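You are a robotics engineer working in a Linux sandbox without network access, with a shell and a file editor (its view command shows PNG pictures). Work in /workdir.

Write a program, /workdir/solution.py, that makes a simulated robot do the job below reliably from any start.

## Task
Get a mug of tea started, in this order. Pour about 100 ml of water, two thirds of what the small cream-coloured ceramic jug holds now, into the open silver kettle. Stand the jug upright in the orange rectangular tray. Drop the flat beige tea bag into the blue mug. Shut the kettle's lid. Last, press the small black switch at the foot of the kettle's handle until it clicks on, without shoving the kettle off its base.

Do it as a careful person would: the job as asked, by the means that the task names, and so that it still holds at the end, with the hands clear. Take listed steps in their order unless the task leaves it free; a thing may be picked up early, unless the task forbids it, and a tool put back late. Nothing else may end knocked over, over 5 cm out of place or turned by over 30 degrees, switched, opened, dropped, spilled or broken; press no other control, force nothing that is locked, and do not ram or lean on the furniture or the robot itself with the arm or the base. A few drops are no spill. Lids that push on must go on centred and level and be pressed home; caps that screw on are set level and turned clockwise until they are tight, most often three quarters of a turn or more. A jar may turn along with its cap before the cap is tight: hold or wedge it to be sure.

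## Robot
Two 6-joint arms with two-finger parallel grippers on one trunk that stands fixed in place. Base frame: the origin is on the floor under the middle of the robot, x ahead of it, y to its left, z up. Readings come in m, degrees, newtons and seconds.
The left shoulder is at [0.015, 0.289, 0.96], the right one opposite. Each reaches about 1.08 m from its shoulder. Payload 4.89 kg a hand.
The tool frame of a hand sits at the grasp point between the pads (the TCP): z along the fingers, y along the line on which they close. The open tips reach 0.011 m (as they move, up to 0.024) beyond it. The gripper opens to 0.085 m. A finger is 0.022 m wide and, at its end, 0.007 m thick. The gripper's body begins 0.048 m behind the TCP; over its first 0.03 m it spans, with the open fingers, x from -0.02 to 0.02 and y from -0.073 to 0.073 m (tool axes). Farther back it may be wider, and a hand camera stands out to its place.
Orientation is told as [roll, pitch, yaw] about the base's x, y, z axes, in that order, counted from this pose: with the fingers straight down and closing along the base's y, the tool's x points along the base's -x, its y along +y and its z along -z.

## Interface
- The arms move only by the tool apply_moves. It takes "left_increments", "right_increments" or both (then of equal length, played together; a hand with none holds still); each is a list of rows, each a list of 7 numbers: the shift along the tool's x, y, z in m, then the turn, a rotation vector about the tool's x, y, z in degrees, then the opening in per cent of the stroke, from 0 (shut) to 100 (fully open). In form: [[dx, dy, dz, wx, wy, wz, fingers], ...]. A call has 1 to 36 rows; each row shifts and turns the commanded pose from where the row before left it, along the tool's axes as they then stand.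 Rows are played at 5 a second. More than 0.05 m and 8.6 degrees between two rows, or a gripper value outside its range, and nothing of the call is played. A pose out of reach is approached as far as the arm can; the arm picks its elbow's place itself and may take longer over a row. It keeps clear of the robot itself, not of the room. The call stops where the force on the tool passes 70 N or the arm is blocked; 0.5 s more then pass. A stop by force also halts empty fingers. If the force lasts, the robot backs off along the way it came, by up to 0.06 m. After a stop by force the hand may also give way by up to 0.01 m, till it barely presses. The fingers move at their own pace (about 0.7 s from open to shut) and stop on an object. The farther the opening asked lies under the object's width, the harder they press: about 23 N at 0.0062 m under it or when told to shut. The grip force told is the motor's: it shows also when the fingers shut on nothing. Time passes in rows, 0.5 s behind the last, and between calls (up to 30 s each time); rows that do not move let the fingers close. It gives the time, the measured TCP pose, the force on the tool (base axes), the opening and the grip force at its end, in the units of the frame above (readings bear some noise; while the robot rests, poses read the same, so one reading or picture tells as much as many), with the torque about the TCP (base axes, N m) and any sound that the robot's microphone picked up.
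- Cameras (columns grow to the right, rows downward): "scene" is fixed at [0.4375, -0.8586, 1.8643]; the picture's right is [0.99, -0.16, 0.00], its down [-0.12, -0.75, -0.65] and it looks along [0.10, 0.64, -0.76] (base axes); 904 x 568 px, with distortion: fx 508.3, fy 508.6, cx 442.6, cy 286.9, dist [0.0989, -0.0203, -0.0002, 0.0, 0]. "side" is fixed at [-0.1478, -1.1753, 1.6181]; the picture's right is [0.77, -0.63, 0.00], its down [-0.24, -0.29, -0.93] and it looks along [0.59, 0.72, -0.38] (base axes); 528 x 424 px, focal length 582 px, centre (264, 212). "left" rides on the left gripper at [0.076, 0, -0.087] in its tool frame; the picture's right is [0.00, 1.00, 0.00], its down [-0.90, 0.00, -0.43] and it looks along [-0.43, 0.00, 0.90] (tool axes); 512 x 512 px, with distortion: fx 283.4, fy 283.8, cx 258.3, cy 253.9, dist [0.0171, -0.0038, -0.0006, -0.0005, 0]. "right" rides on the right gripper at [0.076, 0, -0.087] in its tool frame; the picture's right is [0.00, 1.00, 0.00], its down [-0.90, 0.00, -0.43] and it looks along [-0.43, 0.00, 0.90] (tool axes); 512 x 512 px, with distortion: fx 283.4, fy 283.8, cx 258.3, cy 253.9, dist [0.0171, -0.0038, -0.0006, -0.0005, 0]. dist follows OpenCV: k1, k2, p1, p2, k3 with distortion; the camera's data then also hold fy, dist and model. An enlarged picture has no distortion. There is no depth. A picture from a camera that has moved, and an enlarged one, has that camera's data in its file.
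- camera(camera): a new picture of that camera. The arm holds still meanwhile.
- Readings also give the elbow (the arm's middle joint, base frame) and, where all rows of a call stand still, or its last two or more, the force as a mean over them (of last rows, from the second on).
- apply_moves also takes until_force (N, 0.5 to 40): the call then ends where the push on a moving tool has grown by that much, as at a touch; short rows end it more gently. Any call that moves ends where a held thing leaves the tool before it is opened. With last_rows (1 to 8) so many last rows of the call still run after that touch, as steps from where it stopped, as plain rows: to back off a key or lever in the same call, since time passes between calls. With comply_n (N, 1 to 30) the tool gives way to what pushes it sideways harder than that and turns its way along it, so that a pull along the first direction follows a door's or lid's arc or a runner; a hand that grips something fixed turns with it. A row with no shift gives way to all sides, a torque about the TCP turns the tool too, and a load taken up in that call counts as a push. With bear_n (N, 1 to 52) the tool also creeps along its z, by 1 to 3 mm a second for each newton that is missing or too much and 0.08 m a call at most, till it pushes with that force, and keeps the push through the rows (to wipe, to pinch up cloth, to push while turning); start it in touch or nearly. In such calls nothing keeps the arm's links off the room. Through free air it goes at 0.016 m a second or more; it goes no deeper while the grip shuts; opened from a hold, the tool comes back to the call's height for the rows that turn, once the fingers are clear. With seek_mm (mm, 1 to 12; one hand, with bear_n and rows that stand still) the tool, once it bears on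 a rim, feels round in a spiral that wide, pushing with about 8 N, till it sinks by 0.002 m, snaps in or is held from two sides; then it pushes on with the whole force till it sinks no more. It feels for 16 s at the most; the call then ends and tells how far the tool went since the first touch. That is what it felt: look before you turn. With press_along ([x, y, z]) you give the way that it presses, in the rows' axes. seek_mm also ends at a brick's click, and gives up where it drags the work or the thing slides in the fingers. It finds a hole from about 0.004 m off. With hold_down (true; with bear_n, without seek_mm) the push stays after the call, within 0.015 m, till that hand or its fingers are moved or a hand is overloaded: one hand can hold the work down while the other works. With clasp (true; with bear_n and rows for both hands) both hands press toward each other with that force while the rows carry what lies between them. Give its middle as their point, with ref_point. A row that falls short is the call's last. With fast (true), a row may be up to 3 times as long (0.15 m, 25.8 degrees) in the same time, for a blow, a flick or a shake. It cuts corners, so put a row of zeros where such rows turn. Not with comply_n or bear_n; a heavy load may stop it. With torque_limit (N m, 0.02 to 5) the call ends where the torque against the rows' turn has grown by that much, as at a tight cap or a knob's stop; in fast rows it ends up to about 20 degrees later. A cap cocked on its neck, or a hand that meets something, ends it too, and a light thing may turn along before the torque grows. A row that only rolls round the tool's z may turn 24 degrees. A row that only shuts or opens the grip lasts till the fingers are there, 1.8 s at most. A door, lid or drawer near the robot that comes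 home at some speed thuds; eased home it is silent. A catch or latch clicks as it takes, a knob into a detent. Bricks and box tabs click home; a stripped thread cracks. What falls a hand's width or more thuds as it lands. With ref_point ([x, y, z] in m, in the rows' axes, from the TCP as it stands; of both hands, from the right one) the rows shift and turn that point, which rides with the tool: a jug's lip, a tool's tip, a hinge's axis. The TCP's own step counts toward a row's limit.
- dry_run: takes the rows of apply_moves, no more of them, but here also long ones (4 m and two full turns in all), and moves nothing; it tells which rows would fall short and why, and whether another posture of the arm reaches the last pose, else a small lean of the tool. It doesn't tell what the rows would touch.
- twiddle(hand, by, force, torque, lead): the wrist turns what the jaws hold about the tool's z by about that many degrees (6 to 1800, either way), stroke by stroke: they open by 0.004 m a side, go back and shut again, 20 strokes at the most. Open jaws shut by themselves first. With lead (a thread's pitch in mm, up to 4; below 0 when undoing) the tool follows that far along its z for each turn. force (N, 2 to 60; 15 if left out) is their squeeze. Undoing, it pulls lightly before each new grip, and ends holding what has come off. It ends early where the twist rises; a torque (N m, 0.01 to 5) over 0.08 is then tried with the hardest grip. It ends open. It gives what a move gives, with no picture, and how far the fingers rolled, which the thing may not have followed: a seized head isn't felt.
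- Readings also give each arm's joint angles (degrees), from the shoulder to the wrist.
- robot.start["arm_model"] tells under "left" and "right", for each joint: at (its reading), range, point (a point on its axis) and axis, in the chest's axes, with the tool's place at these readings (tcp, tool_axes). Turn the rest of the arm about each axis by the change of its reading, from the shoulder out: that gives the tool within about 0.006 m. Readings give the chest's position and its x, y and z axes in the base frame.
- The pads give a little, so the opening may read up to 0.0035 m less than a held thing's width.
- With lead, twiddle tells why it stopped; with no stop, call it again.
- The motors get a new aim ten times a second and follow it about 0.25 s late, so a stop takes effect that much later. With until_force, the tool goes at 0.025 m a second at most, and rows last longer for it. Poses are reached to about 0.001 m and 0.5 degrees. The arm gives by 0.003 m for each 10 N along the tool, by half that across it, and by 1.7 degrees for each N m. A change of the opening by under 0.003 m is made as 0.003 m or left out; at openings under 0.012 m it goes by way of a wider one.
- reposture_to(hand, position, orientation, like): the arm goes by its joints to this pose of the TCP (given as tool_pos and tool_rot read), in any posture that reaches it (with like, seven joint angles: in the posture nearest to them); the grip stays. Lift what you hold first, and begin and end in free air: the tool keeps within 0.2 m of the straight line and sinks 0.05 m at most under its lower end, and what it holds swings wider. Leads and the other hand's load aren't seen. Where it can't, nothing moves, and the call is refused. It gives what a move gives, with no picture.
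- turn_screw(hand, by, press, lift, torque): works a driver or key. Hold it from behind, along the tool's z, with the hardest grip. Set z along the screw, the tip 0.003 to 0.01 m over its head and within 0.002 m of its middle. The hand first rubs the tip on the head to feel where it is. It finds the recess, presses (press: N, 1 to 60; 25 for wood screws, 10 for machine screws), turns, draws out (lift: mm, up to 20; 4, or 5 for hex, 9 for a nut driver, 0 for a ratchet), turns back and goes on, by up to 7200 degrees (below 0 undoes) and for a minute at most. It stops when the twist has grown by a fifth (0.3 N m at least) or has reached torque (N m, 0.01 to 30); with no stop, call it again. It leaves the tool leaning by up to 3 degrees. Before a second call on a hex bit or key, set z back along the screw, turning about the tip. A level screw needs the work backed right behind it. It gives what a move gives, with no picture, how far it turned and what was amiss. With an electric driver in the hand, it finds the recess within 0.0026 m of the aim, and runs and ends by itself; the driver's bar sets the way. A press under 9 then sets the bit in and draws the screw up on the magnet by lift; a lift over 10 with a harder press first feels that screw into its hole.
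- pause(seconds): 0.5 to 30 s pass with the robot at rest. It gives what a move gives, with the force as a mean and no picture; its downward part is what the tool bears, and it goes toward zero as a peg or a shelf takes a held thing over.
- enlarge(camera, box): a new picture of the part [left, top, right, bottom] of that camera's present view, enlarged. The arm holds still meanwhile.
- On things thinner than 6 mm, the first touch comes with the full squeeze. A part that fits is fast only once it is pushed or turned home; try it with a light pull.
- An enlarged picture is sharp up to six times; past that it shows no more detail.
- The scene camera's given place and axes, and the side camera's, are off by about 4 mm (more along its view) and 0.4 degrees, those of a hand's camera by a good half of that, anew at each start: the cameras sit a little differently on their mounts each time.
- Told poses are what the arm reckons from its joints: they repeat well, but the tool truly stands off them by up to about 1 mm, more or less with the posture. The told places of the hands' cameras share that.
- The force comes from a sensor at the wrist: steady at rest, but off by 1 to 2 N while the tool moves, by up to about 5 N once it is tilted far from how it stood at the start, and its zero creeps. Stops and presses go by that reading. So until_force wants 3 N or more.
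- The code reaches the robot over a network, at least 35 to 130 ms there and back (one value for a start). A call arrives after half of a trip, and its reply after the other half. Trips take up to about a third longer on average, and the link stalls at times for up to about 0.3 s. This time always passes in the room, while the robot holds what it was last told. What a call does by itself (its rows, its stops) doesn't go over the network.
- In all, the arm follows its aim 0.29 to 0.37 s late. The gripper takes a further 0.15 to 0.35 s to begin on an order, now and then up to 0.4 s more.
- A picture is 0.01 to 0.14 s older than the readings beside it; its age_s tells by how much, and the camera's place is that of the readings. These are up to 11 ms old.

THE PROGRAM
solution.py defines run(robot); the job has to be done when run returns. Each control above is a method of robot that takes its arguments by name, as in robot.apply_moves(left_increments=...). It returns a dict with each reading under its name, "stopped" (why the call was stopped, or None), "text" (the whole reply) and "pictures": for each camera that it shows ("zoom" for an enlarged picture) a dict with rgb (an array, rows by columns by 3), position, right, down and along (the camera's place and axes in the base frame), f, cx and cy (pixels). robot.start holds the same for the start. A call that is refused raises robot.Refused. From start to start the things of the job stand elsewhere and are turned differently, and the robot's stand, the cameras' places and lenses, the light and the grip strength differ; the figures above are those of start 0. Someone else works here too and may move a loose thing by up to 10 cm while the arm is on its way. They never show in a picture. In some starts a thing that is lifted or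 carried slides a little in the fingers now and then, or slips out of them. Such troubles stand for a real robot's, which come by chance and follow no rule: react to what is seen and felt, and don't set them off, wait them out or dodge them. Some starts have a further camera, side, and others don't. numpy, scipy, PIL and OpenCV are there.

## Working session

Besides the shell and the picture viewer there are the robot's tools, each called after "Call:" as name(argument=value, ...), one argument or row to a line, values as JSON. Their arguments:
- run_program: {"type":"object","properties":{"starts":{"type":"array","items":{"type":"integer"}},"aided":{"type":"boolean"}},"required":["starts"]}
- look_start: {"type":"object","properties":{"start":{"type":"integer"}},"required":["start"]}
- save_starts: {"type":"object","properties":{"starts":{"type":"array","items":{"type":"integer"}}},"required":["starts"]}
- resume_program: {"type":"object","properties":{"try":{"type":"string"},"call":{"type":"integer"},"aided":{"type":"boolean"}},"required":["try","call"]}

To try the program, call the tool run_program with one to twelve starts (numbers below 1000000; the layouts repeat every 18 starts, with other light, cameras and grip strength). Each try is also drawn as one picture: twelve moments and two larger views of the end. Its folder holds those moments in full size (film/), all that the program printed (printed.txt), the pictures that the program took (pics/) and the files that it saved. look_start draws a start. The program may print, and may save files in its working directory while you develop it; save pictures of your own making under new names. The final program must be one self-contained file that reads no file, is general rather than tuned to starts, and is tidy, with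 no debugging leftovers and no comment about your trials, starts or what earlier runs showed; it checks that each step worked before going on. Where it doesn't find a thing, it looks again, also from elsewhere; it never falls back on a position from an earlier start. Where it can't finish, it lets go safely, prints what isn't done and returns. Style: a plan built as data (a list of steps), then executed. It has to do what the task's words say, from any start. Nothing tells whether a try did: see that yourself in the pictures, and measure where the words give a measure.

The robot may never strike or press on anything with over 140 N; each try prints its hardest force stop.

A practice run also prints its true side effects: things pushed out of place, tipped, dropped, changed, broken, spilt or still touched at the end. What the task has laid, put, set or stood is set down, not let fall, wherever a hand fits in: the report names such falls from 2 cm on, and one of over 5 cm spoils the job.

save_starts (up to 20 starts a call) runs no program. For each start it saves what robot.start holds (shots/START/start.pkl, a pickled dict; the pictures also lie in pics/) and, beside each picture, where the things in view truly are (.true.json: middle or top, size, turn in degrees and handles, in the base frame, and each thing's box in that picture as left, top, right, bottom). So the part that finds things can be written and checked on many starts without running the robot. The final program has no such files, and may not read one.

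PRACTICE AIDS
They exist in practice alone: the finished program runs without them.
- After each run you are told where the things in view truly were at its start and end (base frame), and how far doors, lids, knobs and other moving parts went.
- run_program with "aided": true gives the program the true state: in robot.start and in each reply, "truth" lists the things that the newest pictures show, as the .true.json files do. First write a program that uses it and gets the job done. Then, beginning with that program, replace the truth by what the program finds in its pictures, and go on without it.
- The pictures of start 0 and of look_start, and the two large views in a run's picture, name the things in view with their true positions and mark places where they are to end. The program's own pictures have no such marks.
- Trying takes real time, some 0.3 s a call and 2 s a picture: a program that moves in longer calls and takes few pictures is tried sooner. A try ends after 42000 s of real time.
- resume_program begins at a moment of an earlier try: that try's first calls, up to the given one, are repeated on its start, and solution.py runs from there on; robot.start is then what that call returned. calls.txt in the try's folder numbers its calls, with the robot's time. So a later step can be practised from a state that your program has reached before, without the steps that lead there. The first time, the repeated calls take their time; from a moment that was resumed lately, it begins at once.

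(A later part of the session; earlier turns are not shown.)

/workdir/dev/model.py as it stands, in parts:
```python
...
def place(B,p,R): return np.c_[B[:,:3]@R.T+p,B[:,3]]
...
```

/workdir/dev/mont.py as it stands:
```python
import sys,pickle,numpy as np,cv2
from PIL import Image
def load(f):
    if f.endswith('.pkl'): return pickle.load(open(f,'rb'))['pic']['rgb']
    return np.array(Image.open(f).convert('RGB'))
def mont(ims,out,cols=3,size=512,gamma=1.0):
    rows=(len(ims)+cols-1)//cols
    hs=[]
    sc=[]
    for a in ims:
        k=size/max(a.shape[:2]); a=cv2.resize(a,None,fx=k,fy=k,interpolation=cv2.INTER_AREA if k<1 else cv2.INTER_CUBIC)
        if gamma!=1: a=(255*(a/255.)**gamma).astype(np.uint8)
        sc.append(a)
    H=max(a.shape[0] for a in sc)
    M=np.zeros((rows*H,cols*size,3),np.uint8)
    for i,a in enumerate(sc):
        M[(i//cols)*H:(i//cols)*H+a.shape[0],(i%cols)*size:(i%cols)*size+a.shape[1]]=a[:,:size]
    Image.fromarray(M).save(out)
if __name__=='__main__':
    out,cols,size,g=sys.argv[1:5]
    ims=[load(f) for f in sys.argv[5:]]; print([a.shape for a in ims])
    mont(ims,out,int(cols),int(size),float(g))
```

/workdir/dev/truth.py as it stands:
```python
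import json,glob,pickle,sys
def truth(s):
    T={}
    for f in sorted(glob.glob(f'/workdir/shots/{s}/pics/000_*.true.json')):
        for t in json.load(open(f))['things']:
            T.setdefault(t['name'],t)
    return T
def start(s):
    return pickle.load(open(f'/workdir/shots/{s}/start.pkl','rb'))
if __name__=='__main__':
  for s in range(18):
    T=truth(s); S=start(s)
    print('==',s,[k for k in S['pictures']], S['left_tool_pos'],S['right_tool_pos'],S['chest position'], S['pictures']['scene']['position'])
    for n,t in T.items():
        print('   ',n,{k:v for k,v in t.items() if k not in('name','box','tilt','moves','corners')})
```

```bash
cd /workdir; python3 dev/mont.py view/a.png 3 512 0.8 runs/002_start12/jug_top_z.pkl runs/002_start12/jug_obl_z.pkl runs/002_start12/bag_top_z.pkl runs/002_start12/ket1.pkl runs/004_start12/k2.pkl runs/004_start12/k3z.pkl
```

```text
[(512, 512, 3), (512, 512, 3), (512, 512, 3), (512, 512, 3), (512, 512, 3), (512, 512, 3)]
```

View /workdir/view/a.png

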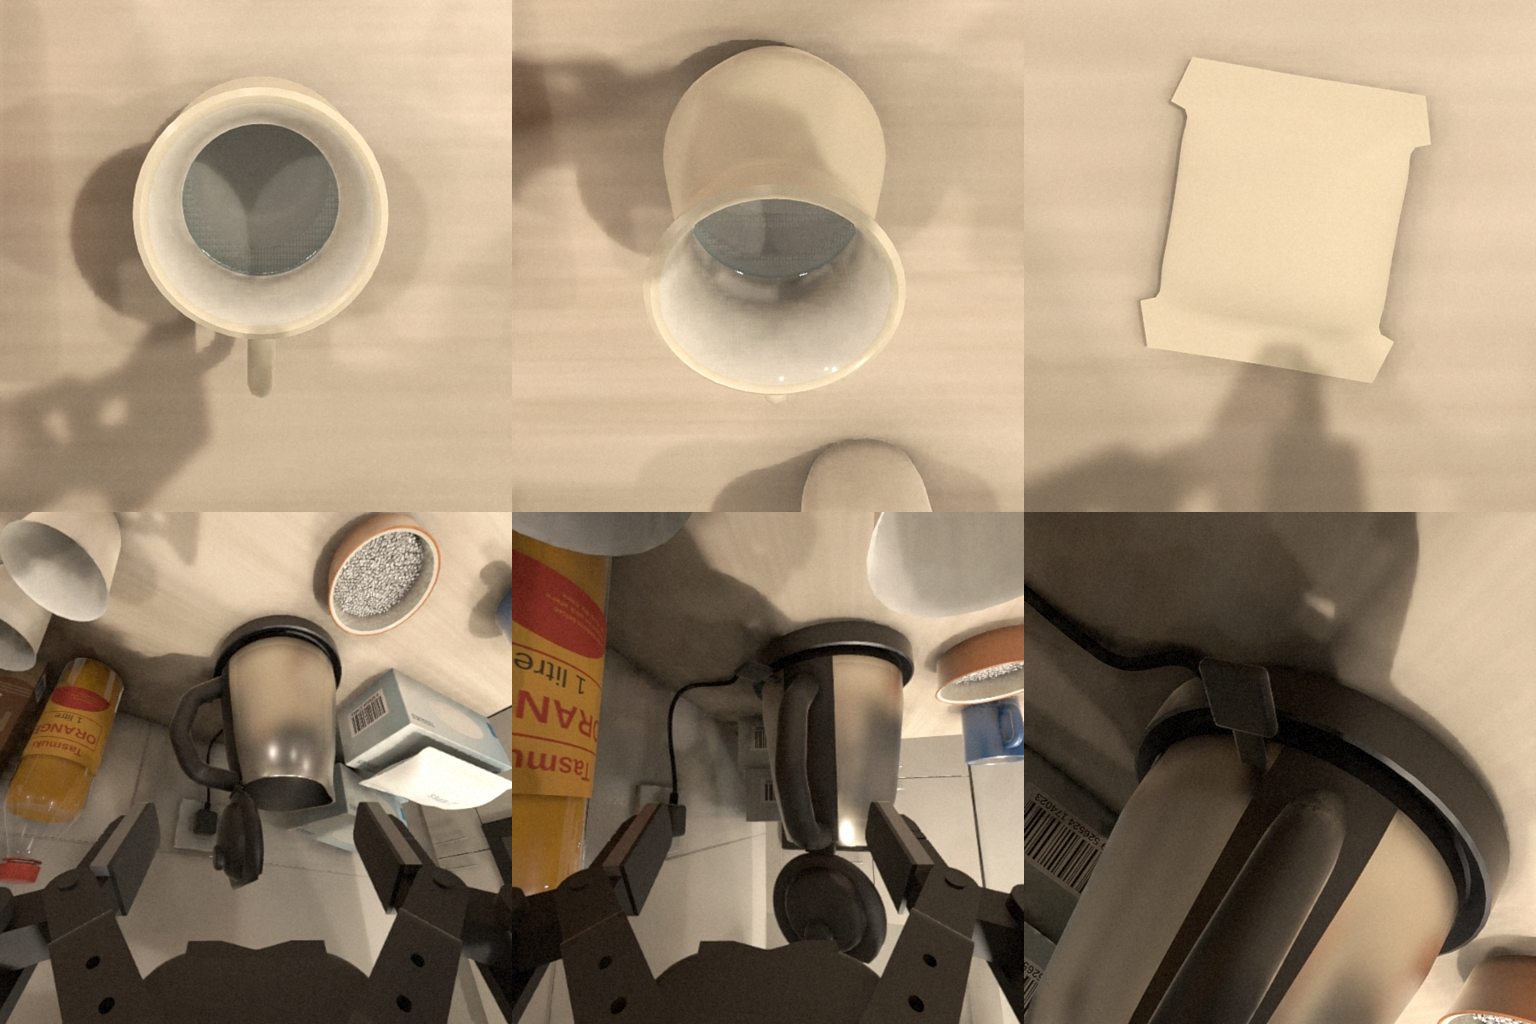

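```bash
mkdir -p /workdir/src; cd /workdir/src; cat > a_head.py <<'E'
"""Get a mug of tea started: pour, put the jug in the tray, tea bag into the mug, shut the lid, switch on.

Lengths are in m, angles in degrees, volumes in ml. A pose is a pair (position, rotation matrix) in the
base frame. Sizes of the things are constants; their places and headings are found with the cameras.
"""
from dataclasses import dataclass

import cv2
import numpy as np
from scipy import ndimage, optimize
from scipy.spatial.transform import Rotation

COUNTER = 0.92          # height of the worktop
STROKE = 0.085          # full opening of a gripper
SHUT_TIP = 0.024        # shut fingers reach this far beyond the TCP
WRIST = 0.242           # from the TCP back to the middle of the wrist
ARM_OFFSET = 0.134      # from the plane of an arm's long links to its wrist
CAMERA = np.array([0.076, 0.0, -0.087])     # a hand's camera, in tool axes

JUG_HEIGHT, JUG_LIP, JUG_NECK = 0.101, 0.033, 0.074
JUG_INSIDE = np.array([(0.004, 0.024), (0.0235, 0.0327), (0.036, 0.0312), (0.059, 0.0274),
                       (0.076, 0.024), (0.101, 0.030)])     # (height, radius)
MUG_HEIGHT, MUG_RADIUS = 0.092, 0.039
TRAY_SIZE, TRAY_HEIGHT, TRAY_FLOOR = np.array([0.14, 0.20]), 0.04, 0.007
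BAG_SIZE, BAG_HEIGHT = np.array([0.057, 0.045]), 0.007
KETTLE_RIM = 0.198                          # above the worktop
HINGE_OUT, HINGE_UP = 0.056, 0.205          # lid hinge: towards the handle, above the worktop
KNOB_ALONG, KNOB_HIGH, LID_OPEN = 0.069, 0.028, 82.0
SWITCH_TURN, SWITCH_OUT, SWITCH_UP = 24.0, 0.117, 0.041     # paddle: from the handle, the axis, the worktop

X, Y, Z = np.eye(3)
DOWN = np.diag([-1.0, 1.0, -1.0])


class Trouble(Exception):
    """A step did not work out."""


@dataclass
class Thing:
    """A place on the worktop, and the heading of the thing's handle or long side."""
    at: np.ndarray
    heading: float = 0.0


# ---------------------------------------------------------------- geometry

def wrap(angle, period=360.0):
    return (angle + period / 2) % period - period / 2


def az(angle):
    """The level unit vector(s) with this heading."""
    angle = np.radians(angle)
    return np.stack([np.cos(angle), np.sin(angle), np.zeros_like(angle)], -1)


def heading_of(vector):
    return np.degrees(np.arctan2(vector[1], vector[0]))


def apart(a, b):
    """Level distance between two points."""
    return float(np.hypot(*(np.asarray(a) - b)[:2]))


def turn(axis, angle):
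    return Rotation.from_rotvec(np.radians(angle) * np.asarray(axis, float)).as_matrix()


def aim(heading, dip, roll=0.0):
    """Fingers point along heading, dip below the level; the camera is underneath at roll 0, on top at 180."""
    return turn(Z, heading) @ turn(Y, dip - 90) @ DOWN @ turn(Z, roll)


def upright(yaw):
    return aim(yaw, 90)


def lean_and_yaw(rot):
    """Split a tool's rotation into a yaw of the downward tool, followed by a lean (rotation vector)."""
    axis = np.cross(-Z, rot[:, 2])
    lean = axis / max(np.linalg.norm(axis), 1e-9) * np.arccos(np.clip(-rot[2, 2], -1, 1))
    return lean, heading_of(-(Rotation.from_rotvec(-lean).as_matrix() @ rot)[:, 0])


def rows_through(start, poses, grip, step, swing):
    """Rows that lead from start through poses, none longer than step or turning more than swing."""
    rows = []
    for (p0, r0), (p1, r1) in zip([start, *poses], poses):
        spin = Rotation.from_matrix(r0.T @ r1).as_rotvec()
        count = int(np.ceil(max(np.linalg.norm(p1 - p0) / step, np.degrees(np.linalg.norm(spin)) / swing, 1)))
        for i in range(count):
            axes = r0 @ Rotation.from_rotvec(spin * i / count).as_matrix()
            rows.append([*(axes.T @ (p1 - p0) / count).tolist(), *(np.degrees(spin) / count).tolist(), grip])
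    return rows


# ---------------------------------------------------------------- the arms

class Arm:
    """One arm with its gripper and camera."""

    def __init__(self, job, side):
        self.job, self.side = job, side
        self.sign = 1 if side == "left" else -1
        start = job.robot.start
        self.base = np.add(start["chest position"], start["arm_model"][side]["point"][0])
        self.grip = 100.0

    def reading(self, name):
        return self.job.reply[f"{self.side}_{name}"]

    @property
    def pos(self):
        return np.array(self.reading("tool_pos"), float)

    @property
    def rot(self):
        return Rotation.from_euler("xyz", self.reading("tool_rot"), degrees=True).as_matrix() @ DOWN

    @property
    def force(self):
        return np.array(self.reading("wrist_force"), float)

    @property
    def opening(self):
        return self.reading("opening")

    def plane(self, point):
        """Heading of the plane of the arm's long links when its wrist, or a tool in that plane, is at point."""
        return heading_of(point - self.base) + self.sign * np.degrees(np.arcsin(ARM_OFFSET / apart(point, self.base)))

    def unwound(self, pos, rot):
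        """The tool's lean and yaw, the yaw counted so that the last joint stays within its single turn."""
        lean, yaw = lean_and_yaw(rot)
        middle = self.plane(pos - WRIST * rot[:, 2])
        return lean, middle + wrap(yaw - middle)

    def play(self, rows, **options):
        """Play rows; tell whether a stop ended them. Only a stop that was asked for is no trouble."""
        for i in range(0, len(rows), 36):
            reply = self.job.note(self.job.robot.apply_moves(**{f"{self.side}_increments": rows[i:i + 36]}, **options))
            if reply["stopped"]:
                if "until_force" not in options:
                    raise Trouble(f"the {self.side} arm was stopped: {reply['stopped']}")
                return True
        return False

    def follow(self, poses, step=0.03, swing=6.0, **options):
        return self.play(rows_through((self.pos, self.rot), poses, self.grip, step, swing), **options)

    def shift(self, offset, step=0.03, **options):
        return self.follow([(self.pos + offset, self.rot)], step, **options)

    def route(self, pos, rot):
        """Poses on a straight way to (pos, rot) that turns the way round which the wrist allows."""
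        (lean0, yaw0), (lean1, yaw1) = self.unwound(self.pos, self.rot), self.unwound(pos, rot)
        parts = int(abs(yaw1 - yaw0) // 30) + 1
        return [(self.pos + k * (pos - self.pos),
                 Rotation.from_rotvec(lean0 + k * (lean1 - lean0)).as_matrix() @ upright(yaw0 + k * (yaw1 - yaw0)))
                for k in np.arange(1, parts + 1) / parts]

    def go(self, pos, rot, step=0.04, swing=8.0):
        """Go through free air to a pose, and check that the arm got there."""
        self.follow(self.route(pos, rot), step, swing)
        for _ in range(2):
            askew = np.degrees(Rotation.from_matrix(self.rot.T @ rot).magnitude())
            if np.linalg.norm(self.pos - pos) < 0.004 and askew < 2:
                return
            self.follow([(pos, rot)], step, swing)
        raise Trouble(f"the {self.side} arm does not reach {np.round(pos, 2)}")

    def travel(self, pos, rot, height=COUNTER + 0.2):
        """Go to a pose over the top of what stands on the front of the worktop."""
        if self.pos[2] < height - 0.01:
            self.shift((height - self.pos[2]) * Z)
        self.go(np.r_[pos[:2], max(pos[2], height)], rot)
        if pos[2] < height:
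            self.go(pos, rot, step=0.025)

    def park(self):
        self.travel(self.base + [0.3, 0.03 * self.sign, 0.33], upright(0))

    def set_grip(self, width):
        self.grip = float(np.clip(100 * width / STROKE, 0, 100))
        self.play([[0.0] * 6 + [self.grip]] * 3)

    def touch(self, offset, force, step=0.001):
        """Move slowly by offset; tell whether the tool met something on the way."""
        return self.shift(offset, step, until_force=force)

    def reaches(self, poses):
        rows = rows_through((self.pos, self.rot), poses, self.grip, 1.0, 45.0)
        return not self.job.robot.dry_run(**{f"{self.side}_increments": rows}).get(f"{self.side} hand would fall short")

    def look(self):
        return self.job.look(self.side)

    def zoom(self, view, point, radius):
        return self.job.zoom(self.side, view, point, radius)


E
cat > b_view.py <<'E'
# ---------------------------------------------------------------- pictures

class View:
    """A picture with the geometry of its camera."""

    def __init__(self, picture):
        self.rgb = np.asarray(picture["rgb"])
        self.eye = np.array(picture["position"], float)
        self.axes = np.array([picture["right"], picture["down"], picture["along"]], float)
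        self.focal = np.array([picture["f"], picture.get("fy") or picture["f"]], float)
        self.centre = np.array([picture["cx"], picture["cy"]], float)
        self.dist = np.array(picture.get("dist") or [0.0] * 5, float)

    def project(self, points):
        local = (np.asarray(points, float) - self.eye) @ self.axes.T
        depth = np.maximum(local[..., 2], 1e-3)
        x, y = np.clip(local[..., 0] / depth, -1.6, 1.6), np.clip(local[..., 1] / depth, -1.6, 1.6)
        k1, k2, p1, p2 = self.dist[:4]
        r2 = x * x + y * y
        radial = 1 + k1 * r2 + k2 * r2 * r2
        bent = np.stack([x * radial + 2 * p1 * x * y + p2 * (r2 + 2 * x * x),
                         y * radial + 2 * p2 * x * y + p1 * (r2 + 2 * y * y)], -1)
        return bent * self.focal + self.centre


E
cat > c_steps.py <<'E'
# ---------------------------------------------------------------- water in the jug

JUG_LEVELS = np.arange(JUG_INSIDE[0, 0], JUG_HEIGHT, 0.0005) + 0.00025
JUG_RADII = np.interp(JUG_LEVELS, *JUG_INSIDE.T)


def volume_at(level):
    return float(np.interp(level, JUG_LEVELS, np.cumsum(np.pi * JUG_RADII ** 2) * 500))


def volume_kept(tilt):
    """What the jug can hold when it is tipped by tilt."""
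    sin, cos = np.sin(np.radians(tilt)), np.cos(np.radians(tilt))
    weir = (JUG_LEVELS * cos - JUG_RADII * sin)[JUG_LEVELS > JUG_NECK].max()
    cut = np.clip((JUG_LEVELS * cos - weir) / (sin * JUG_RADII), -1, 1)
    return float((JUG_RADII ** 2 * (np.arccos(cut) - cut * np.sqrt(1 - cut ** 2))).sum() * 500)


def tilt_keeping(volume):
    tilts = np.arange(88.0, 20.0, -1.0)
    return float(np.interp(volume, [volume_kept(t) for t in tilts], tilts))


# ---------------------------------------------------------------- the job

POUR_DIP = 25.0         # of the left hand's fingers on the jug's neck
POUR_SIDE = 55.0        # the jug tips this far to the right of where the fingers point
POUR_FROM_HANDLE = -40.0    # heading of the pour, from the kettle's handle
CARRY_DIP = 50.0        # of the right hand's fingers on the jug's neck


class Job:
    """The robot, what is known of the things, and the steps."""

    def __init__(self, robot):
        self.robot, self.reply, self.heard = robot, robot.start, []
        self.left, self.right = Arm(self, "left"), Arm(self, "right")
        self.jug = self.tray = self.mug = self.bag = self.kettle = None
        self.held = None        # (arm, the jug's foot and axes in tool axes)
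        self.filled = self.left_over = None

    def note(self, reply):
        self.reply = reply
        self.heard += [line for line in reply["text"].splitlines() if "click" in line or "sound" in line]
        return reply

    def look(self, camera):
        return View(self.robot.camera(camera=camera)["pictures"][camera])

    def zoom(self, camera, view, point, radius):
        """An enlarged picture of the ball of this radius about point."""
        size = np.array(view.rgb.shape[1::-1])
        half = np.clip(1.15 * radius * view.focal[0] / np.linalg.norm(point - view.eye), 40, size.min() / 2 - 1)
        middle = np.clip(view.project(point), half, size - half)
        box = [int(v) for v in (*(middle - half), *(middle + half))]
        return View(self.robot.enlarge(camera=camera, box=box)["pictures"]["zoom"])

    # -- looking

    def survey(self):
        for arm in (self.right, self.left):
            arm.travel(np.array([0.57, 0.29 * arm.sign, COUNTER + 0.33]), aim(0, 80))
        self.see_all([self.left.look(), self.right.look()])
        self.right.park()
        for heading, dip, roll, reach in ((0, 62, 0, 0.2), (-40, 35, 180, 0.13)):
            self.left.go(self.kettle.at - reach * az(heading) + 0.33 * Z, aim(heading, dip, roll))
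            self.see_kettle(self.left)
        self.left.go(self.left.pos - 0.15 * X, self.left.rot)
        self.left.park()

    def hover(self, arm, thing, height):
        """Put the arm's camera straight over a thing."""
        rot = upright(arm.plane(thing.at))
        arm.travel(thing.at + height * Z - rot @ (CAMERA * X), rot)

    def inspect_jug(self):
        self.hover(self.right, self.jug, JUG_HEIGHT + 0.08)
        self.see_jug(self.right, handle=True)

    # -- the jug

    def turn_jug(self, goal):
        """Pinch the jug's lip from above, and stand it at goal with its handle along goal's heading."""
        arm, jug = self.right, self.jug
        middle, swing = arm.plane(jug.at), wrap(goal.heading - jug.heading)
        yaw = middle - swing / 2 + wrap(jug.heading - middle + swing / 2, 180)
        if max(abs(yaw - middle), abs(yaw + swing - middle)) > 160:
            yaw -= np.clip(yaw - middle + swing / 2, -25, 25)
        arm.travel(jug.at + (JUG_HEIGHT + 0.04) * Z, upright(yaw))
        self.see_jug(arm)
        if apart(self.jug.at, jug.at) > 0.008:
            raise Trouble("the jug has been moved")
        pinch = (JUG_HEIGHT - 0.004) * Z
        arm.go(self.jug.at + pinch, upright(yaw), step=0.012)
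        arm.set_grip(0)
        if not 0.058 < arm.opening < 0.07:
            raise Trouble("the fingers missed the jug's lip")
        arm.shift(0.008 * Z, 0.004)
        arm.go(goal.at + pinch + 0.008 * Z, upright(yaw + swing), step=0.012, swing=5)
        arm.touch(-0.014 * Z, 4)
        arm.set_grip(STROKE)
        arm.shift(0.06 * Z)
        self.jug = goal

    def wrist_room(self, at, heading):
        """How far the left wrist keeps from the mug while it comes to take the jug at this place."""
        along = aim(heading, POUR_DIP)[:, 2]
        room = np.inf
        for back in (0.0, 0.04, 0.08):
            tcp = at + JUG_NECK * Z - back * along
            wrist = tcp - WRIST * along
            across = az(self.left.plane(wrist) + 90)
            rise = np.cross(along, across)
            joint = wrist - 0.1 * rise / np.linalg.norm(rise)
            points = np.vstack([np.linspace(a, b, 8) for a, b in
                                ((tcp - 0.07 * along, wrist), (wrist, joint), (joint, joint + 0.16 * across))])
            aside = np.linalg.norm((points - self.mug.at)[:, :2], axis=1) - MUG_RADIUS - 0.02
            above = points[:, 2] - COUNTER - MUG_HEIGHT
            room = min(room, np.hypot(np.maximum(aside, 0), np.maximum(above, 0)).min() - 0.05)
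        return room

    def pouring_stand(self):
        """The nearest place where the left hand has room to take the jug, and the heading to take it by."""
        offsets = [np.array([-a, -b, 0]) for a in np.arange(0, 0.17, 0.02) for b in np.arange(0, 0.21, 0.02)]
        for offset in sorted(offsets, key=np.linalg.norm):
            at = self.jug.at + offset
            for skew in (22, 32, 42):
                heading = self.left.plane(at) - skew
                if self.wrist_room(at, heading) > 0.015 and (not offset.any() or self.free_way(at)):
                    return at, heading
        raise Trouble("no room to take the jug")

    def take_jug(self, arm, heading, dip):
        """Take the jug by its neck with the camera on top, looking into it, and lift it."""
        rot, before = aim(heading, dip, 180), self.jug.at
        to_grasp = JUG_NECK * Z - 0.005 * rot[:, 2]
        arm.set_grip(STROKE)
        arm.travel(before + to_grasp - 0.065 * rot[:, 2], rot)
        self.see_jug(arm)
        if apart(self.jug.at, before) > 0.008:
            raise Trouble("the jug has been moved")
        arm.go(self.jug.at + to_grasp, rot, step=0.015)
        arm.set_grip(0)
        if not 0.054 < arm.opening < 0.066:
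            raise Trouble("the fingers missed the jug's neck")
        self.held = (arm, arm.rot.T @ (self.jug.at - arm.pos), arm.rot.T @ turn(Z, heading))
        arm.shift(0.015 * Z, 0.005)
        self.see_held_jug()

    def holding(self, foot, axes):
        """The tool pose that puts the held jug's foot and axes there."""
        _, foot_in_tool, axes_in_tool = self.held
        rot = axes @ axes_in_tool.T
        return foot - rot @ foot_in_tool, rot

    def set_jug_down(self, at, heading, floor):
        arm = self.held[0]
        arm.go(*self.holding(at + (floor + 0.025) * Z, turn(Z, heading)), step=0.015, swing=4)
        self.see_held_jug()
        arm.go(*self.holding(at + (floor + 0.008) * Z, turn(Z, heading)), step=0.008)
        if not arm.touch(-0.02 * Z, 4):
            raise Trouble("the jug met no ground")
        arm.set_grip(STROKE)
        self.held = None
        arm.shift(-0.07 * arm.rot[:, 2], 0.015)
        self.jug = Thing(at, heading + 20)

    def fetch_jug(self):
        self.inspect_jug()
        at, heading = self.pouring_stand()
        if apart(at, self.jug.at) > 0 or abs(wrap(self.jug.heading - heading - 20)) > 25:
            self.turn_jug(Thing(at, heading + 20))
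            self.inspect_jug()
        self.right.park()
        self.grasp_heading = heading
        self.take_jug(self.left, heading, POUR_DIP)

    def pouring(self, tilt):
        """The left tool's pose with the jug tipped by tilt on its way over the kettle's mouth."""
        heading = self.kettle.heading + POUR_FROM_HANDLE
        axes = turn(az(heading + 90), tilt) @ turn(Z, heading + POUR_SIDE)
        short = np.interp(tilt, [35, 50, 62], [0.045, 0.025, 0.02])
        above = np.interp(tilt, [0, 20, 35, 50, 62, 84], [0.1, 0.115, 0.095, 0.074, 0.062, 0.05])
        lip = self.kettle.at + (KETTLE_RIM + above) * Z - short * az(heading)
        lip -= np.interp(tilt, [0, 20, 35], [0.14, 0.07, 0]) * X
        return self.holding(lip - axes @ (JUG_LIP * az(-POUR_SIDE) + JUG_HEIGHT * Z), axes)

    def pour(self):
        arm = self.left
        arm.shift(0.17 * Z, 0.02)
        arm.go(*self.pouring(0), step=0.02, swing=4)
        self.filled = self.left_over = volume_at(self.see_held_jug(level=True))
        keep = self.filled - (100 + 2 / 3 * self.filled) / 2
        first, last = tilt_keeping(self.filled) - 6, tilt_keeping(keep)
        print('pour', self.filled, keep, first, last)
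        arm.follow([self.pouring(t) for t in np.linspace(5, first, 10)], step=0.02, swing=4)
        self.look('left')
        for part in np.array_split(np.arange(first, last, 0.5), 4):
            arm.follow([self.pouring(t) for t in part])
            self.look('left')
        self.note(self.robot.pause(seconds=4))
        self.look('left')
        arm.follow([self.pouring(t) for t in np.linspace(last, 0, 20)], step=0.02, swing=5)
        self.left_over = volume_at(self.see_held_jug(level=True))

    def hand_back(self):
        at = self.jug.at
        self.left.go(*self.holding(at + 0.14 * Z, turn(Z, self.grasp_heading)), step=0.025, swing=5)
        self.set_jug_down(at, self.grasp_heading, 0)
        self.left.park()

    def jug_to_tray(self):
        arm = self.right
        self.inspect_jug()
        self.take_jug(arm, arm.plane(self.jug.at) - 30, CARRY_DIP)
        arm.shift(0.06 * Z, 0.02)
        heading = arm.plane(self.tray.at) - 30
        arm.go(*self.holding(self.tray.at - 0.1 * az(heading) + 0.1 * Z, turn(Z, heading)), step=0.025, swing=5)
        self.see_tray(arm)
        arm.go(*self.holding(self.tray.at + 0.075 * Z, turn(Z, heading)), step=0.025, swing=5)
        self.set_jug_down(self.tray.at, heading, TRAY_FLOOR)
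        self.inspect_jug()
        arm.park()

    # -- the tea bag

    def bag_to_mug(self):
        arm = self.left
        self.hover(arm, self.mug, MUG_HEIGHT + 0.11)
        self.see_mug(arm)
        self.hover(arm, self.bag, 0.14)
        self.see_bag(arm)
        middle = arm.plane(self.bag.at)
        rot = upright(middle + wrap(self.bag.heading - middle, 180))
        arm.set_grip(0.058)
        arm.go(self.bag.at + 0.06 * Z, rot)
        self.see_bag(arm)
        arm.go(self.bag.at - 0.004 * rot[:, 0] + 0.03 * Z, rot, step=0.01)
        arm.touch(-0.02 * Z, 4)
        print('touch', arm.pos, arm.force)
        arm.shift(0.005 * Z, 0.003)
        arm.set_grip(0.04)
        print('grip', arm.pos, arm.force, arm.opening, arm.reading('gripper_force'))
        arm.look()
        arm.shift(0.03 * Z, 0.01)
        arm.look()
        heading = arm.plane(self.mug.at)
        rot = aim(heading, 35)
        arm.travel(self.mug.at + (MUG_HEIGHT + 0.08) * Z - 0.02 * rot[:, 2], rot)
        self.see_mug(arm)
        arm.go(self.mug.at + (MUG_HEIGHT + 0.022) * Z - 0.018 * rot[:, 2] + 0.004 * az(heading), rot, step=0.015)
        arm.look()
        arm.set_grip(0.06)
        self.hover(arm, self.mug, MUG_HEIGHT + 0.11)
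        self.see_mug(arm)
        arm.park()

    # -- the kettle

    def knob(self, angle, clear=0.0):
        """The point this far off the top of the lid's knob when the lid stands open by angle."""
        out, sin, cos = az(self.kettle.heading), np.sin(np.radians(angle)), np.cos(np.radians(angle))
        hinge = self.kettle.at + HINGE_OUT * out + HINGE_UP * Z
        return hinge + KNOB_ALONG * (sin * Z - cos * out) + (KNOB_HIGH + clear) * (sin * out + cos * Z)

    def shut_lid(self):
        arm = self.right
        rot = aim(self.kettle.heading + 123, 30)
        arm.set_grip(0)
        tip = lambda angle, clear: (self.knob(angle, clear) - (SHUT_TIP - 0.005) * rot[:, 2], rot)
        arm.travel(tip(LID_OPEN, 0.04)[0] - 0.16 * az(self.kettle.heading + 110), rot)
        self.see_kettle(arm)
        arm.go(*tip(LID_OPEN, 0.03))
        for angle in (82, 70, 55, 40, 25, 15):
            arm.follow([tip(angle, 0.011)], step=0.005)
            print('lid', angle, arm.force, self.heard)
            self.see_kettle(arm)
        for i in range(22):
            arm.shift(-0.0015 * Z)
            print('press', arm.pos, arm.force, self.heard)
            if self.heard or arm.force[2] > 40:
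                break
        arm.shift(0.04 * Z)
        arm.shift(-0.14 * az(self.kettle.heading + 110))
        self.see_kettle(arm)

    def press_switch(self):
        pass


PLAN = [
    ("look over the worktop", Job.survey),
    ("take the jug", Job.fetch_jug),
    ("pour the water into the kettle", Job.pour),
    ("put the jug down for the other hand", Job.hand_back),
    ("stand the jug in the tray", Job.jug_to_tray),
    ("drop the tea bag into the mug", Job.bag_to_mug),
    ("shut the kettle's lid", Job.shut_lid),
    ("press the kettle's switch", Job.press_switch),
]


def run(robot):
    job = Job(robot)
    for name, step in PLAN:
        print('==', name, job.reply['t'])
        try:
            step(job)
        except Trouble as trouble:
            print(f"Could not {name}: {trouble}")
            return
E
cat > z_aid.py <<'E'


# ================================================================ development aid
import pickle, sys
np.set_printoptions(precision=4, suppress=True)
TRUTH = {}; LOG = {'n': 0}
def absorb(reply):
    for t in reply.get('truth') or []:
        old = TRUTH.get(t['name'])
        if old and t['name'] in ('milk jug', 'parts tray', 'mug', 'tea bag', 'kettle') and apart(old['centre'], np.array(t['centre'])) > 0.012 and not (t['name'] == 'milk jug' and LOG['job'].held):
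            print('   moved', t['name'], old['centre'], old.get('yaw'), '->', t['centre'], t.get('yaw'), 't', LOG['job'].reply['t'])
        TRUTH[t['name']] = t
def true_thing(name):
    t = TRUTH[name]; c = np.r_[t['centre'][:2], COUNTER]
    if name == 'milk jug': return Thing(c - 0.0125 * az(t['yaw'] + 90.), t['yaw'] + 90.)
    if name == 'kettle': return Thing(c - 0.0295 * az(t['yaw']), t['yaw'])
    if name == 'mug': return Thing(c - 0.0195 * az(t['yaw']), t['yaw'])
    if name == 'tea bag':
        q = np.array(t['corners']); d = max((q[0] - q[1], q[1] - q[2]), key=np.linalg.norm)
        return Thing(c, heading_of(d))
    return Thing(c, t['yaw'])
class Spy:
    def __init__(s, robot): s.r = robot; s.start = robot.start; s.Refused = robot.Refused
    def __getattr__(s, k):
        f = getattr(s.r, k)
        def g(**kw):
            r = f(**kw); absorb(r)
            if k in ('camera', 'enlarge'):
                tag = [fr for fr in (sys._getframe(i).f_code.co_name for i in range(1, 5)) if fr not in ('look', 'zoom', '<lambda>', 'see', '<listcomp>')][0]
                p = r['pictures']['zoom' if k == 'enlarge' else kw['camera']]
                pickle.dump({'pic': p, 'cam': kw['camera'], 'truth': dict(TRUTH), 'seen': [t['name'] for t in r.get('truth') or []], 'held': LOG['job'].held and LOG['job'].held[1:],
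                             'state': {a: b for a, b in LOG['job'].reply.items() if a not in ('pictures', 'truth', 'arm_model')}}, open('%03d_%s_%s%s.pkl' % (LOG['n'], tag, kw['camera'][0], 'z' if k == 'enlarge' else ''), 'wb'))
                LOG['n'] += 1
            elif r.get('stopped'): print('   stop:', r['stopped'])
            return r
        return g
_init = Job.__init__
def init(self, robot):
    LOG['job'] = self; _init(self, Spy(robot)); absorb(robot.start)
Job.__init__ = init
E
cat > z_fake.py <<'E'
def see_all(self, views):
    self.jug, self.tray, self.mug, self.bag, self.kettle = map(true_thing, ('milk jug', 'parts tray', 'mug', 'tea bag', 'kettle'))
def see_jug(self, arm, handle=False):
    v = arm.look(); self.jug = true_thing('milk jug'); arm.zoom(v, self.jug.at + JUG_HEIGHT * Z, 0.065)
def see_kettle(self, arm):
    v = arm.look(); self.kettle = true_thing('kettle'); print('   lid', TRUTH['kettle lid']['now'], TRUTH['kettle']['centre'], TRUTH['kettle']['tilt'])
def see_mug(self, arm):
    v = arm.look(); self.mug = true_thing('mug')
def see_bag(self, arm):
    v = arm.look(); self.bag = true_thing('tea bag')
def see_tray(self, arm):
    v = arm.look(); self.tray = true_thing('parts tray')
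def see_held_jug(self, level=False):
    arm, foot, axes = self.held
    v = arm.look(); arm.zoom(v, arm.pos + arm.rot @ (foot + axes @ (0.095 * Z)), 0.04)
    t = TRUTH['milk jug']; print('   held', arm.side, 'open', arm.opening, 'tilt', t['tilt'], 'foot', t['foot_top_z'][0], 'model', round((arm.pos + arm.rot @ foot)[2], 4), arm.reading('joint angles'))
    return 0.057
for f in (see_all, see_jug, see_kettle, see_mug, see_bag, see_tray, see_held_jug): setattr(Job, f.__name__, f)
Job.free_way = lambda self, at: at[0] > self.kettle.at[0] - 0.32 and apart(at, self.tray.at) > 0.18
E
cat a_head.py b_view.py c_steps.py z_aid.py z_fake.py > ../solution.py; cd ..; python3 -c "
import solution,sys
sys.path.insert(0,'dev')
from truth import start
s=start(0); print(s['arm_model']['left']['point'][0], s['pictures']['left'].keys(), s['pictures']['left']['dist'])"; cat runs/005_start12/calls.txt | head -5; grep -n "dry_run" -A3 runs/00*/solution.py | head; grep -n "fall short" runs/00*/printed.txt | head -3 | cut -c1-500
```

```text
[0.06, 0.42, 0.0] dict_keys(['position', 'right', 'down', 'along', 'f', 'cx', 'cy', 'fy', 'dist', 'model', 'age_s', 'rgb']) [ 0.0171 -0.0038 -0.0006 -0.0005  0.    ]
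1 2.4 s apply_moves
2 5.6 s apply_moves
3 5.7 s camera
4 8.3 s apply_moves
5 8.4 s camera
runs/002_start12/solution.py:90:    r=robot.dry_run(right_increments=[[0,0,0,0,0,170,100],[0,0,0,0,0,170,100]]); print(r)
runs/002_start12/printed.txt:49:{'stopped': None, 'text': 'right hand would fall short: row 2 (row 2: joint 6 at its end (1 is at the shoulder); short by 0.001 m and 137.0 degrees; another posture of the arm reaches the last pose)', 'right hand would fall short': 'row 2 (row 2: joint 6 at its end (1 is at the shoulder); short by 0.001 m and 137.0 degrees; another posture of the arm reaches the last pose)', 'truth': [{'name': 'milk jug', 'centre': [0.603, -0.11, 0.971], 'size': [0.071, 0.096, 0.1
```

```bash
cd /workdir/src; python3 - <<'E'
s=open('b_view.py').read()
s=s.replace('np.array(picture.get("dist") or [0.0] * 5, float)','np.array(picture.get("dist", np.zeros(5)), float)').replace('picture.get("fy") or picture["f"]','picture.get("fy", picture["f"])')
open('b_view.py','w').write(s)
E
cat > build.sh <<'E'
#!/bin/bash
cd /workdir/src
cat a_head.py b_view.py c_steps.py "$@" > ../solution.py
python3 -m py_compile ../solution.py && echo built
E
chmod +x build.sh; ./build.sh z_aid.py z_fake.py; python3 -c "
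import pickle; p=pickle.load(open('../runs/004_start12/k1z.pkl','rb'))['pic']; print({k:v for k,v in p.items() if k!='rgb'})"
```

```text
built
{'position': array([ 0.6462, -0.138 ,  1.1353]), 'right': array([-7.643e-01,  6.449e-01, -3.000e-04]), 'down': array([0.1611, 0.1915, 0.9682]), 'along': array([ 0.6243,  0.74  , -0.2502]), 'f': 808.0, 'cx': 330.3, 'cy': 399.8, 'age_s': 0.02}
```

Call:
run_program(
  starts=[12],
  aided=true,
)

```text
start 12: the program ran to its end; ended at 247 s after 169 calls; force stops 0; side effects: none; picture: runs/006_start12/film.png
truly, at the start (base frame, m): milk jug middle [0.603, -0.11, 0.971], turned -90.0 degrees; kettle middle [0.831, 0.149, 1.031], turned -78.0 degrees; parts tray middle [0.59, -0.33, 0.94], turned 0.0 degrees; tea bag middle [0.55, 0.03, 0.924]; mug middle [0.58, 0.351, 0.966], turned -90.0 degrees; kettle lid middle [0.836, 0.13, 1.177], turned to 82.0 degrees (shut 0.0, open 82.0); kettle switch middle [0.89, 0.088, 0.958], turned to -0.0 degrees (shut 0.0, open 14.0)
truly, at the end (base frame, m): milk jug middle [0.597, -0.34, 0.975], turned -149.0 degrees; kettle middle [0.831, 0.149, 1.031], turned -78.0 degrees; parts tray middle [0.59, -0.33, 0.94], turned 0.0 degrees; tea bag middle [0.579, 0.246, 0.925]; mug middle [0.58, 0.351, 0.966], turned -90.0 degrees; kettle lid middle [0.826, 0.175, 1.125], turned to -0.0 degrees (shut 0.0, open 82.0); kettle switch middle [0.89, 0.088, 0.958], turned to -0.0 degrees (shut 0.0, open 14.0); sugar dish middle [0.655, 0.188, 0.939], turned -90.0 degrees; plastic cup middle [0.765, -0.072, 0.968], turned -90.0 degrees; lid middle [0.975, -0.053, 1.203], turned -80.0 degrees; kettle base middle [0.825, 0.178, 0.931], turned -78.0 degrees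; kettle base plug middle [1.03, 0.16, 1.1], turned -90.0 degrees; juice bottle middle [0.975, -0.053, 1.064], turned -80.0 degrees; plastic cup middle [0.865, -0.128, 0.968], turned -90.0 degrees; kettle base cord middle [0.99, 0.156, 0.965]; wipes pack middle [0.782, 0.455, 1.054], turned -88.0 degrees
truly, parts that move: kettle lid turns from 0 (shut) to 82 (open) degrees: 82 at the start, -0 to 82 on the way, -0 at the end; kettle switch turns from 0 (shut) to 14 (open) degrees: -0 at the start, -0 to -0 on the way, -0 at the end; utensil drawer slides from 0 (shut) to 420 (open) mm: 0 at the start, 0 to 0 on the way, 0 at the end; cutlery drawer slides from 0 (shut) to 420 (open) mm: 0 at the start, 0 to 0 on the way, 0 at the end
er hand 101.9
   held left open 0.0576 tilt 1 foot 0.943 model 0.9446 [25.5, 29.7, 0.0, 109.1, 200.2, 61.9, 165.9]
   stop: stopped in row 12 (left hand): the force on the tool changed by as much as was asked; the commanded pose now lies on the row's line, as far along as the tool got
== stand the jug in the tray 123.1
   held right open 0.0619 tilt 0 foot 0.935 model 0.935 [27.1, 12.4, 0.0, 113.8, 159.2, 113.9, -147.9]
   held right open 0.0619 tilt 0 foot 0.952 model 0.9518 [6.6, 1.5, 0.0, 123.3, 157.1, 115.2, -146.0]
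   stop: stopped in row 16 (right hand): the force on the tool changed by as much as was asked; the commanded pose now lies on the row's line, as far along as the tool got
== drop the tea bag into the mug 171.8
   stop: stopped in row 15 (left hand): the force on the tool changed by as much as was asked; the commanded pose now lies on the row's line, as far along as the tool got
touch [0.554  0.0298 0.9395] [-0.2 -0.2  0. ]
grip [0.5538 0.0299 0.9442] [-0.3 -0.4 -0.9] 0.0401 0.3
   moved tea bag [0.551, 0.031, 1.095] None -> [0.579, 0.246, 0.925] None t 194.2
== shut the kettle's lid 207.8
   lid 81.9 [0.831, 0.149, 1.031] 0
lid 82 [ 1.3 -3.   0.2] []
   lid 81.9 [0.831, 0.149, 1.031] 0
lid 70 [ 1.7 -2.7  0.9] []
   lid 74.6 [0.831, 0.149, 1.031] 0
lid 55 [ 1.7 -2.8  0.4] []
   lid 3.1 [0.831, 0.149, 1.031] 0
lid 40 [ 2.1 -2.9  0.9] []
   lid 3.1 [0.831, 0.149, 1.031] 0
lid 25 [ 1.6 -3.   0.9] []
   lid 3.1 [0.831, 0.149, 1.031] 0
lid 15 [ 1.8 -2.6  1. ] []
   lid 3.1 [0.831, 0.149, 1.031] 0
press [0.8131 0.1666 1.1883] [ 2.1 -2.8  1.2] []
press [0.8131 0.1668 1.1864] [ 1.6 -2.7  0.9] []
press [0.813  0.1669 1.1853] [ 2.  -2.6  1.1] []
press [0.8132 0.1667 1.1834] [ 1.7 -2.2  1.2] []
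press [0.813  0.1667 1.1823] [ 1.6 -2.1  0.9] []
press [0.8129 0.1669 1.1801] [ 1.5 -2.2  0.8] []
press [0.8131 0.1669 1.1792] [ 1.6 -2.4  0.5] []
press [0.813  0.1669 1.1777] [ 1.7 -2.2  0.6] []
press [0.8128 0.1668 1.1764] [ 1.8 -2.2  1.7] []
press [0.8128 0.1668 1.1757] [ 2.  -2.4  3.8] []
press [0.8129 0.1666 1.1755] [ 0.5 -2.3  4. ] []
press [0.8126 0.1664 1.1748] [ 2.5 -2.7  6.6] []
press [0.8125 0.1665 1.1743] [ 2.4 -3.7  8.2] []
press [0.8125 0.1651 1.1732] [-0.2 -7.5  7.8] []
press [0.8131 0.1644 1.1704] [ 2.6 -6.4  6.3] []
press [0.813  0.1645 1.1701] [ 3.2 -5.9  8.8] []
press [0.8129 0.1646 1.1699] [ 4.  -5.5 10.4] []
press [0.8125 0.1646 1.168 ] [ 2.8 -6.2  9.2] ['heard: click']
   lid -0.0 [0.831, 0.149, 1.031] 0
== press the kettle's switch 247.1
```

```bash
cd /workdir; head -20 runs/006_start12/printed.txt | cut -c1-200; ls runs/006_start12; R=runs/006_start12; python3 dev/mont.py view/a.png 4 420 0.85 $R/00[0-9]_*.pkl $R/01[01]_*.pkl
```

```text
== look over the worktop 0.0
   lid 82.0 [0.831, 0.149, 1.031] 0
   lid 82.0 [0.831, 0.149, 1.031] 0
== take the jug 19.8
   stop: stopped in row 14 (right hand): the force on the tool changed by as much as was asked; the commanded pose now lies on the row's line, as far along as the tool got
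   held left open 0.0576 tilt 1 foot 0.935 model 0.9357 [25.6, 30.6, 0.0, 109.3, 201.5, 62.2, 165.8]
== pour the water into the kettle 65.2
   held left open 0.0576 tilt 1 foot 1.115 model 1.1157 [-16.6, 10.6, 0.0, 97.8, 131.0, 26.8, 115.0]
pour 147.6635929879351 48.442395325290065 47.22617182797371 73.49487477412524
   held left open 0.0576 tilt 1 foot 1.115 model 1.1163 [-16.4, 10.5, 0.0, 97.4, 130.2, 27.4, 114.2]
== put the jug down for the other hand 101.9
   held left open 0.0576 tilt 1 foot 0.943 model 0.9446 [25.5, 29.7, 0.0, 109.1, 200.2, 61.9, 165.9]
   stop: stopped in row 12 (left hand): the force on the tool changed by as much as was asked; the commanded pose now lies on the row's line, as far along as the tool got
== stand the jug in the tray 123.1
   held right open 0.0619 tilt 0 foot 0.935 model 0.935 [27.1, 12.4, 0.0, 113.8, 159.2, 113.9, -147.9]
   held right open 0.0619 tilt 0 foot 0.952 model 0.9518 [6.6, 1.5, 0.0, 123.3, 157.1, 115.2, -146.0]
   stop: stopped in row 16 (right hand): the force on the tool changed by as much as was asked; the commanded pose now lies on the row's line, as far along as the tool got
== drop the tea bag into the mug 171.8
   stop: stopped in row 15 (left hand): the force on the tool changed by as much as was asked; the commanded pose now lies on the row's line, as far along as the tool got
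touch [0.554  0.0298 0.9395] [-0.2 -0.2  0. ]
000_g_l.pkl
001_g_r.pkl
002_g_l.pkl
003_g_l.pkl
004_g_r.pkl
005_g_rz.pkl
006_g_r.pkl
007_g_rz.pkl
008_g_r.pkl
009_g_rz.pkl
010_g_l.pkl
011_g_lz.pkl
012_g_l.pkl
013_g_lz.pkl
014_g_l.pkl
015_g_lz.pkl
016_g_l.pkl
017_g_l.pkl
018_g_l.pkl
019_g_l.pkl
020_g_l.pkl
021_g_l.pkl
022_g_l.pkl
023_g_lz.pkl
024_g_l.pkl
025_g_lz.pkl
026_g_r.pkl
027_g_rz.pkl
028_g_r.pkl
029_g_rz.pkl
030_g_r.pkl
031_g_rz.pkl
032_g_r.pkl
033_g_r.pkl
034_g_rz.pkl
035_g_r.pkl
036_g_rz.pkl
037_g_l.pkl
038_g_l.pkl
039_g_l.pkl
040_g_l.pkl
041_g_l.pkl
042_g_l.pkl
043_g_l.pkl
044_g_l.pkl
045_g_r.pkl
046_g_r.pkl
047_g_r.pkl
048_g_r.pkl
049_g_r.pkl
050_g_r.pkl
051_g_r.pkl
052_g_r.pkl
calls.txt
film
film.png
pics
printed.txt
solution.py
[(512, 512, 3), (512, 512, 3), (512, 512, 3), (512, 512, 3), (512, 512, 3), (512, 512, 3), (512, 512, 3), (512, 512, 3), (512, 512, 3), (512, 512, 3), (512, 512, 3), (512, 512, 3)]
```

View /workdir/view/a.png

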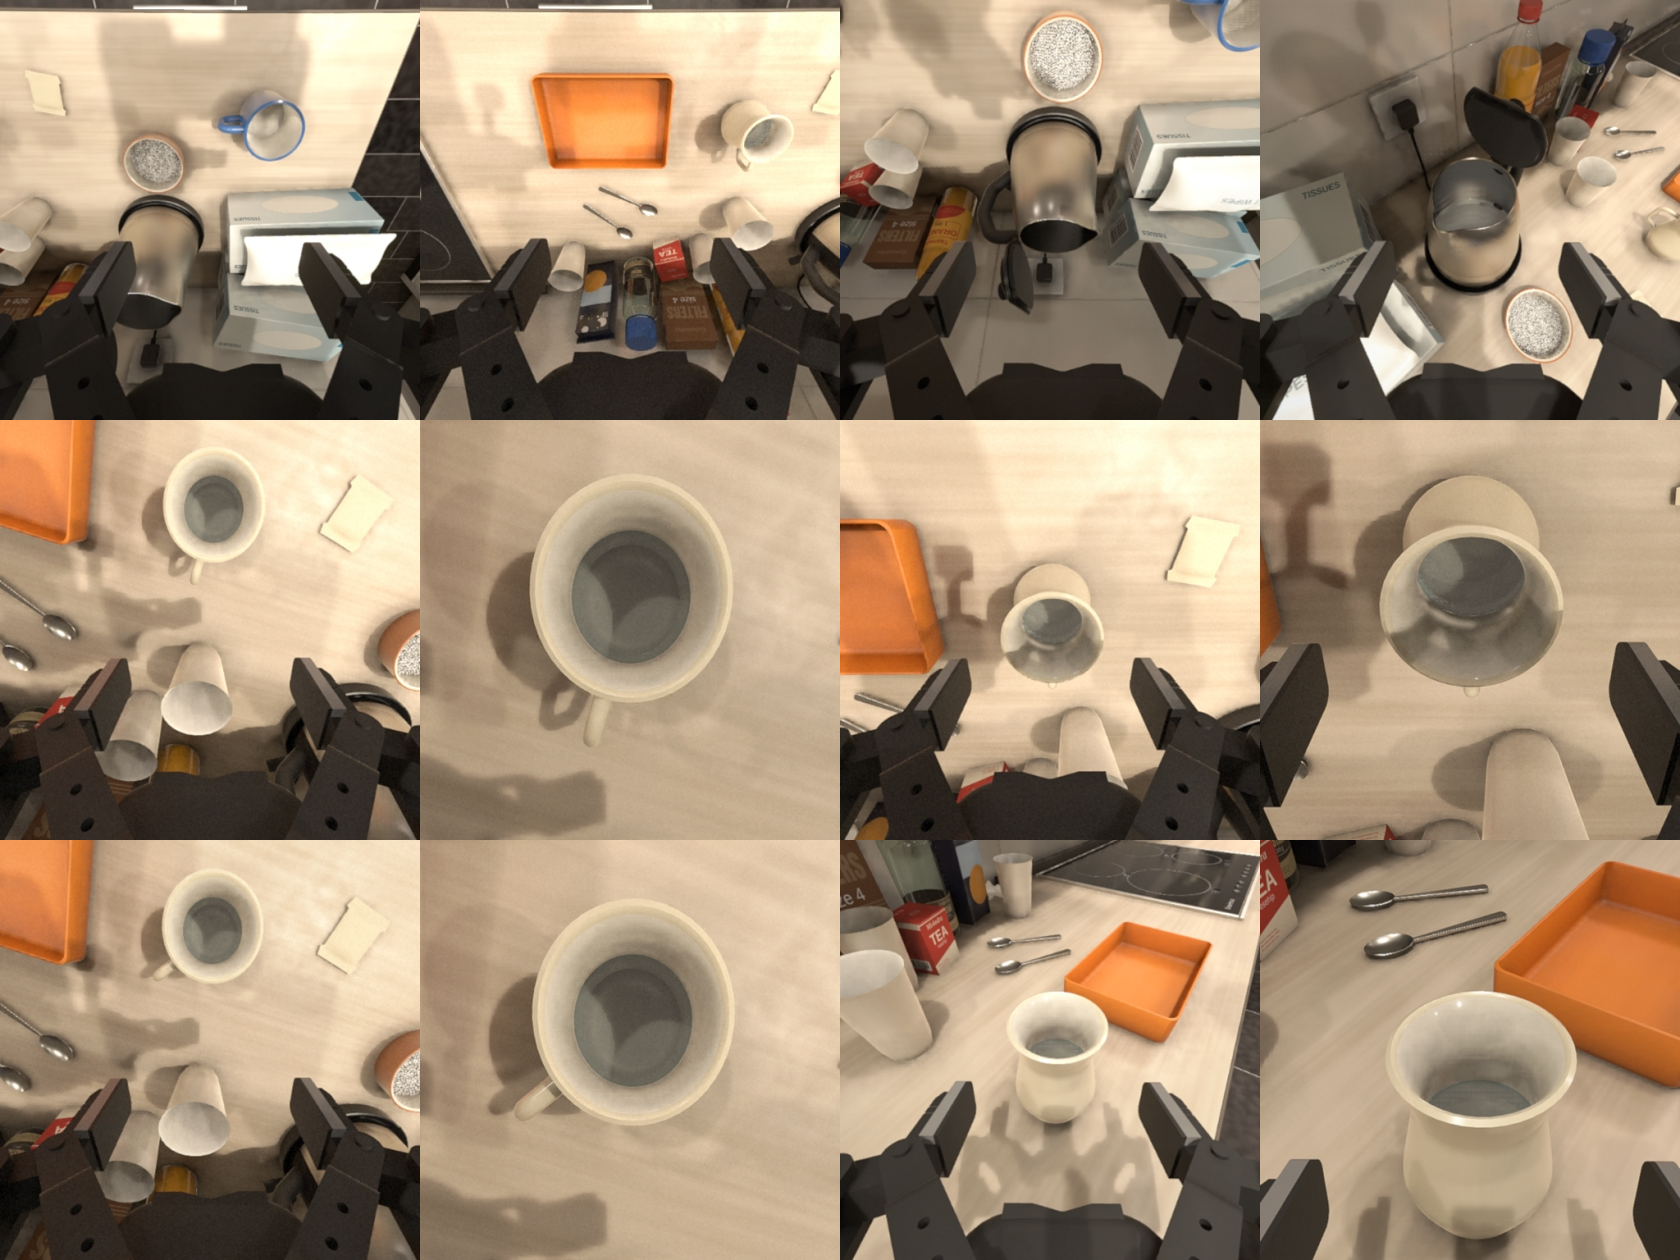

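```bash
cd /workdir; R=runs/006_start12; python3 dev/mont.py view/a.png 4 420 0.85 $R/01[2-9]_*.pkl $R/02[0-3]_*.pkl;  python3 dev/mont.py view/b.png 4 420 0.85 $R/027_*.pkl $R/029_*.pkl $R/03[12]_*.pkl $R/03[4]_*.pkl $R/03[5789]_*.pkl $R/04[0-4]_*.pkl $R/04[58]_*.pkl
```

```text
[(512, 512, 3), (512, 512, 3), (512, 512, 3), (512, 512, 3), (512, 512, 3), (512, 512, 3), (512, 512, 3), (512, 512, 3), (512, 512, 3), (512, 512, 3), (512, 512, 3), (512, 512, 3)]
[(512, 512, 3), (512, 512, 3), (512, 512, 3), (512, 512, 3), (512, 512, 3), (512, 512, 3), (512, 512, 3), (512, 512, 3), (512, 512, 3), (512, 512, 3), (512, 512, 3), (512, 512, 3), (512, 512, 3), (512, 512, 3), (512, 512, 3), (512, 512, 3)]
```

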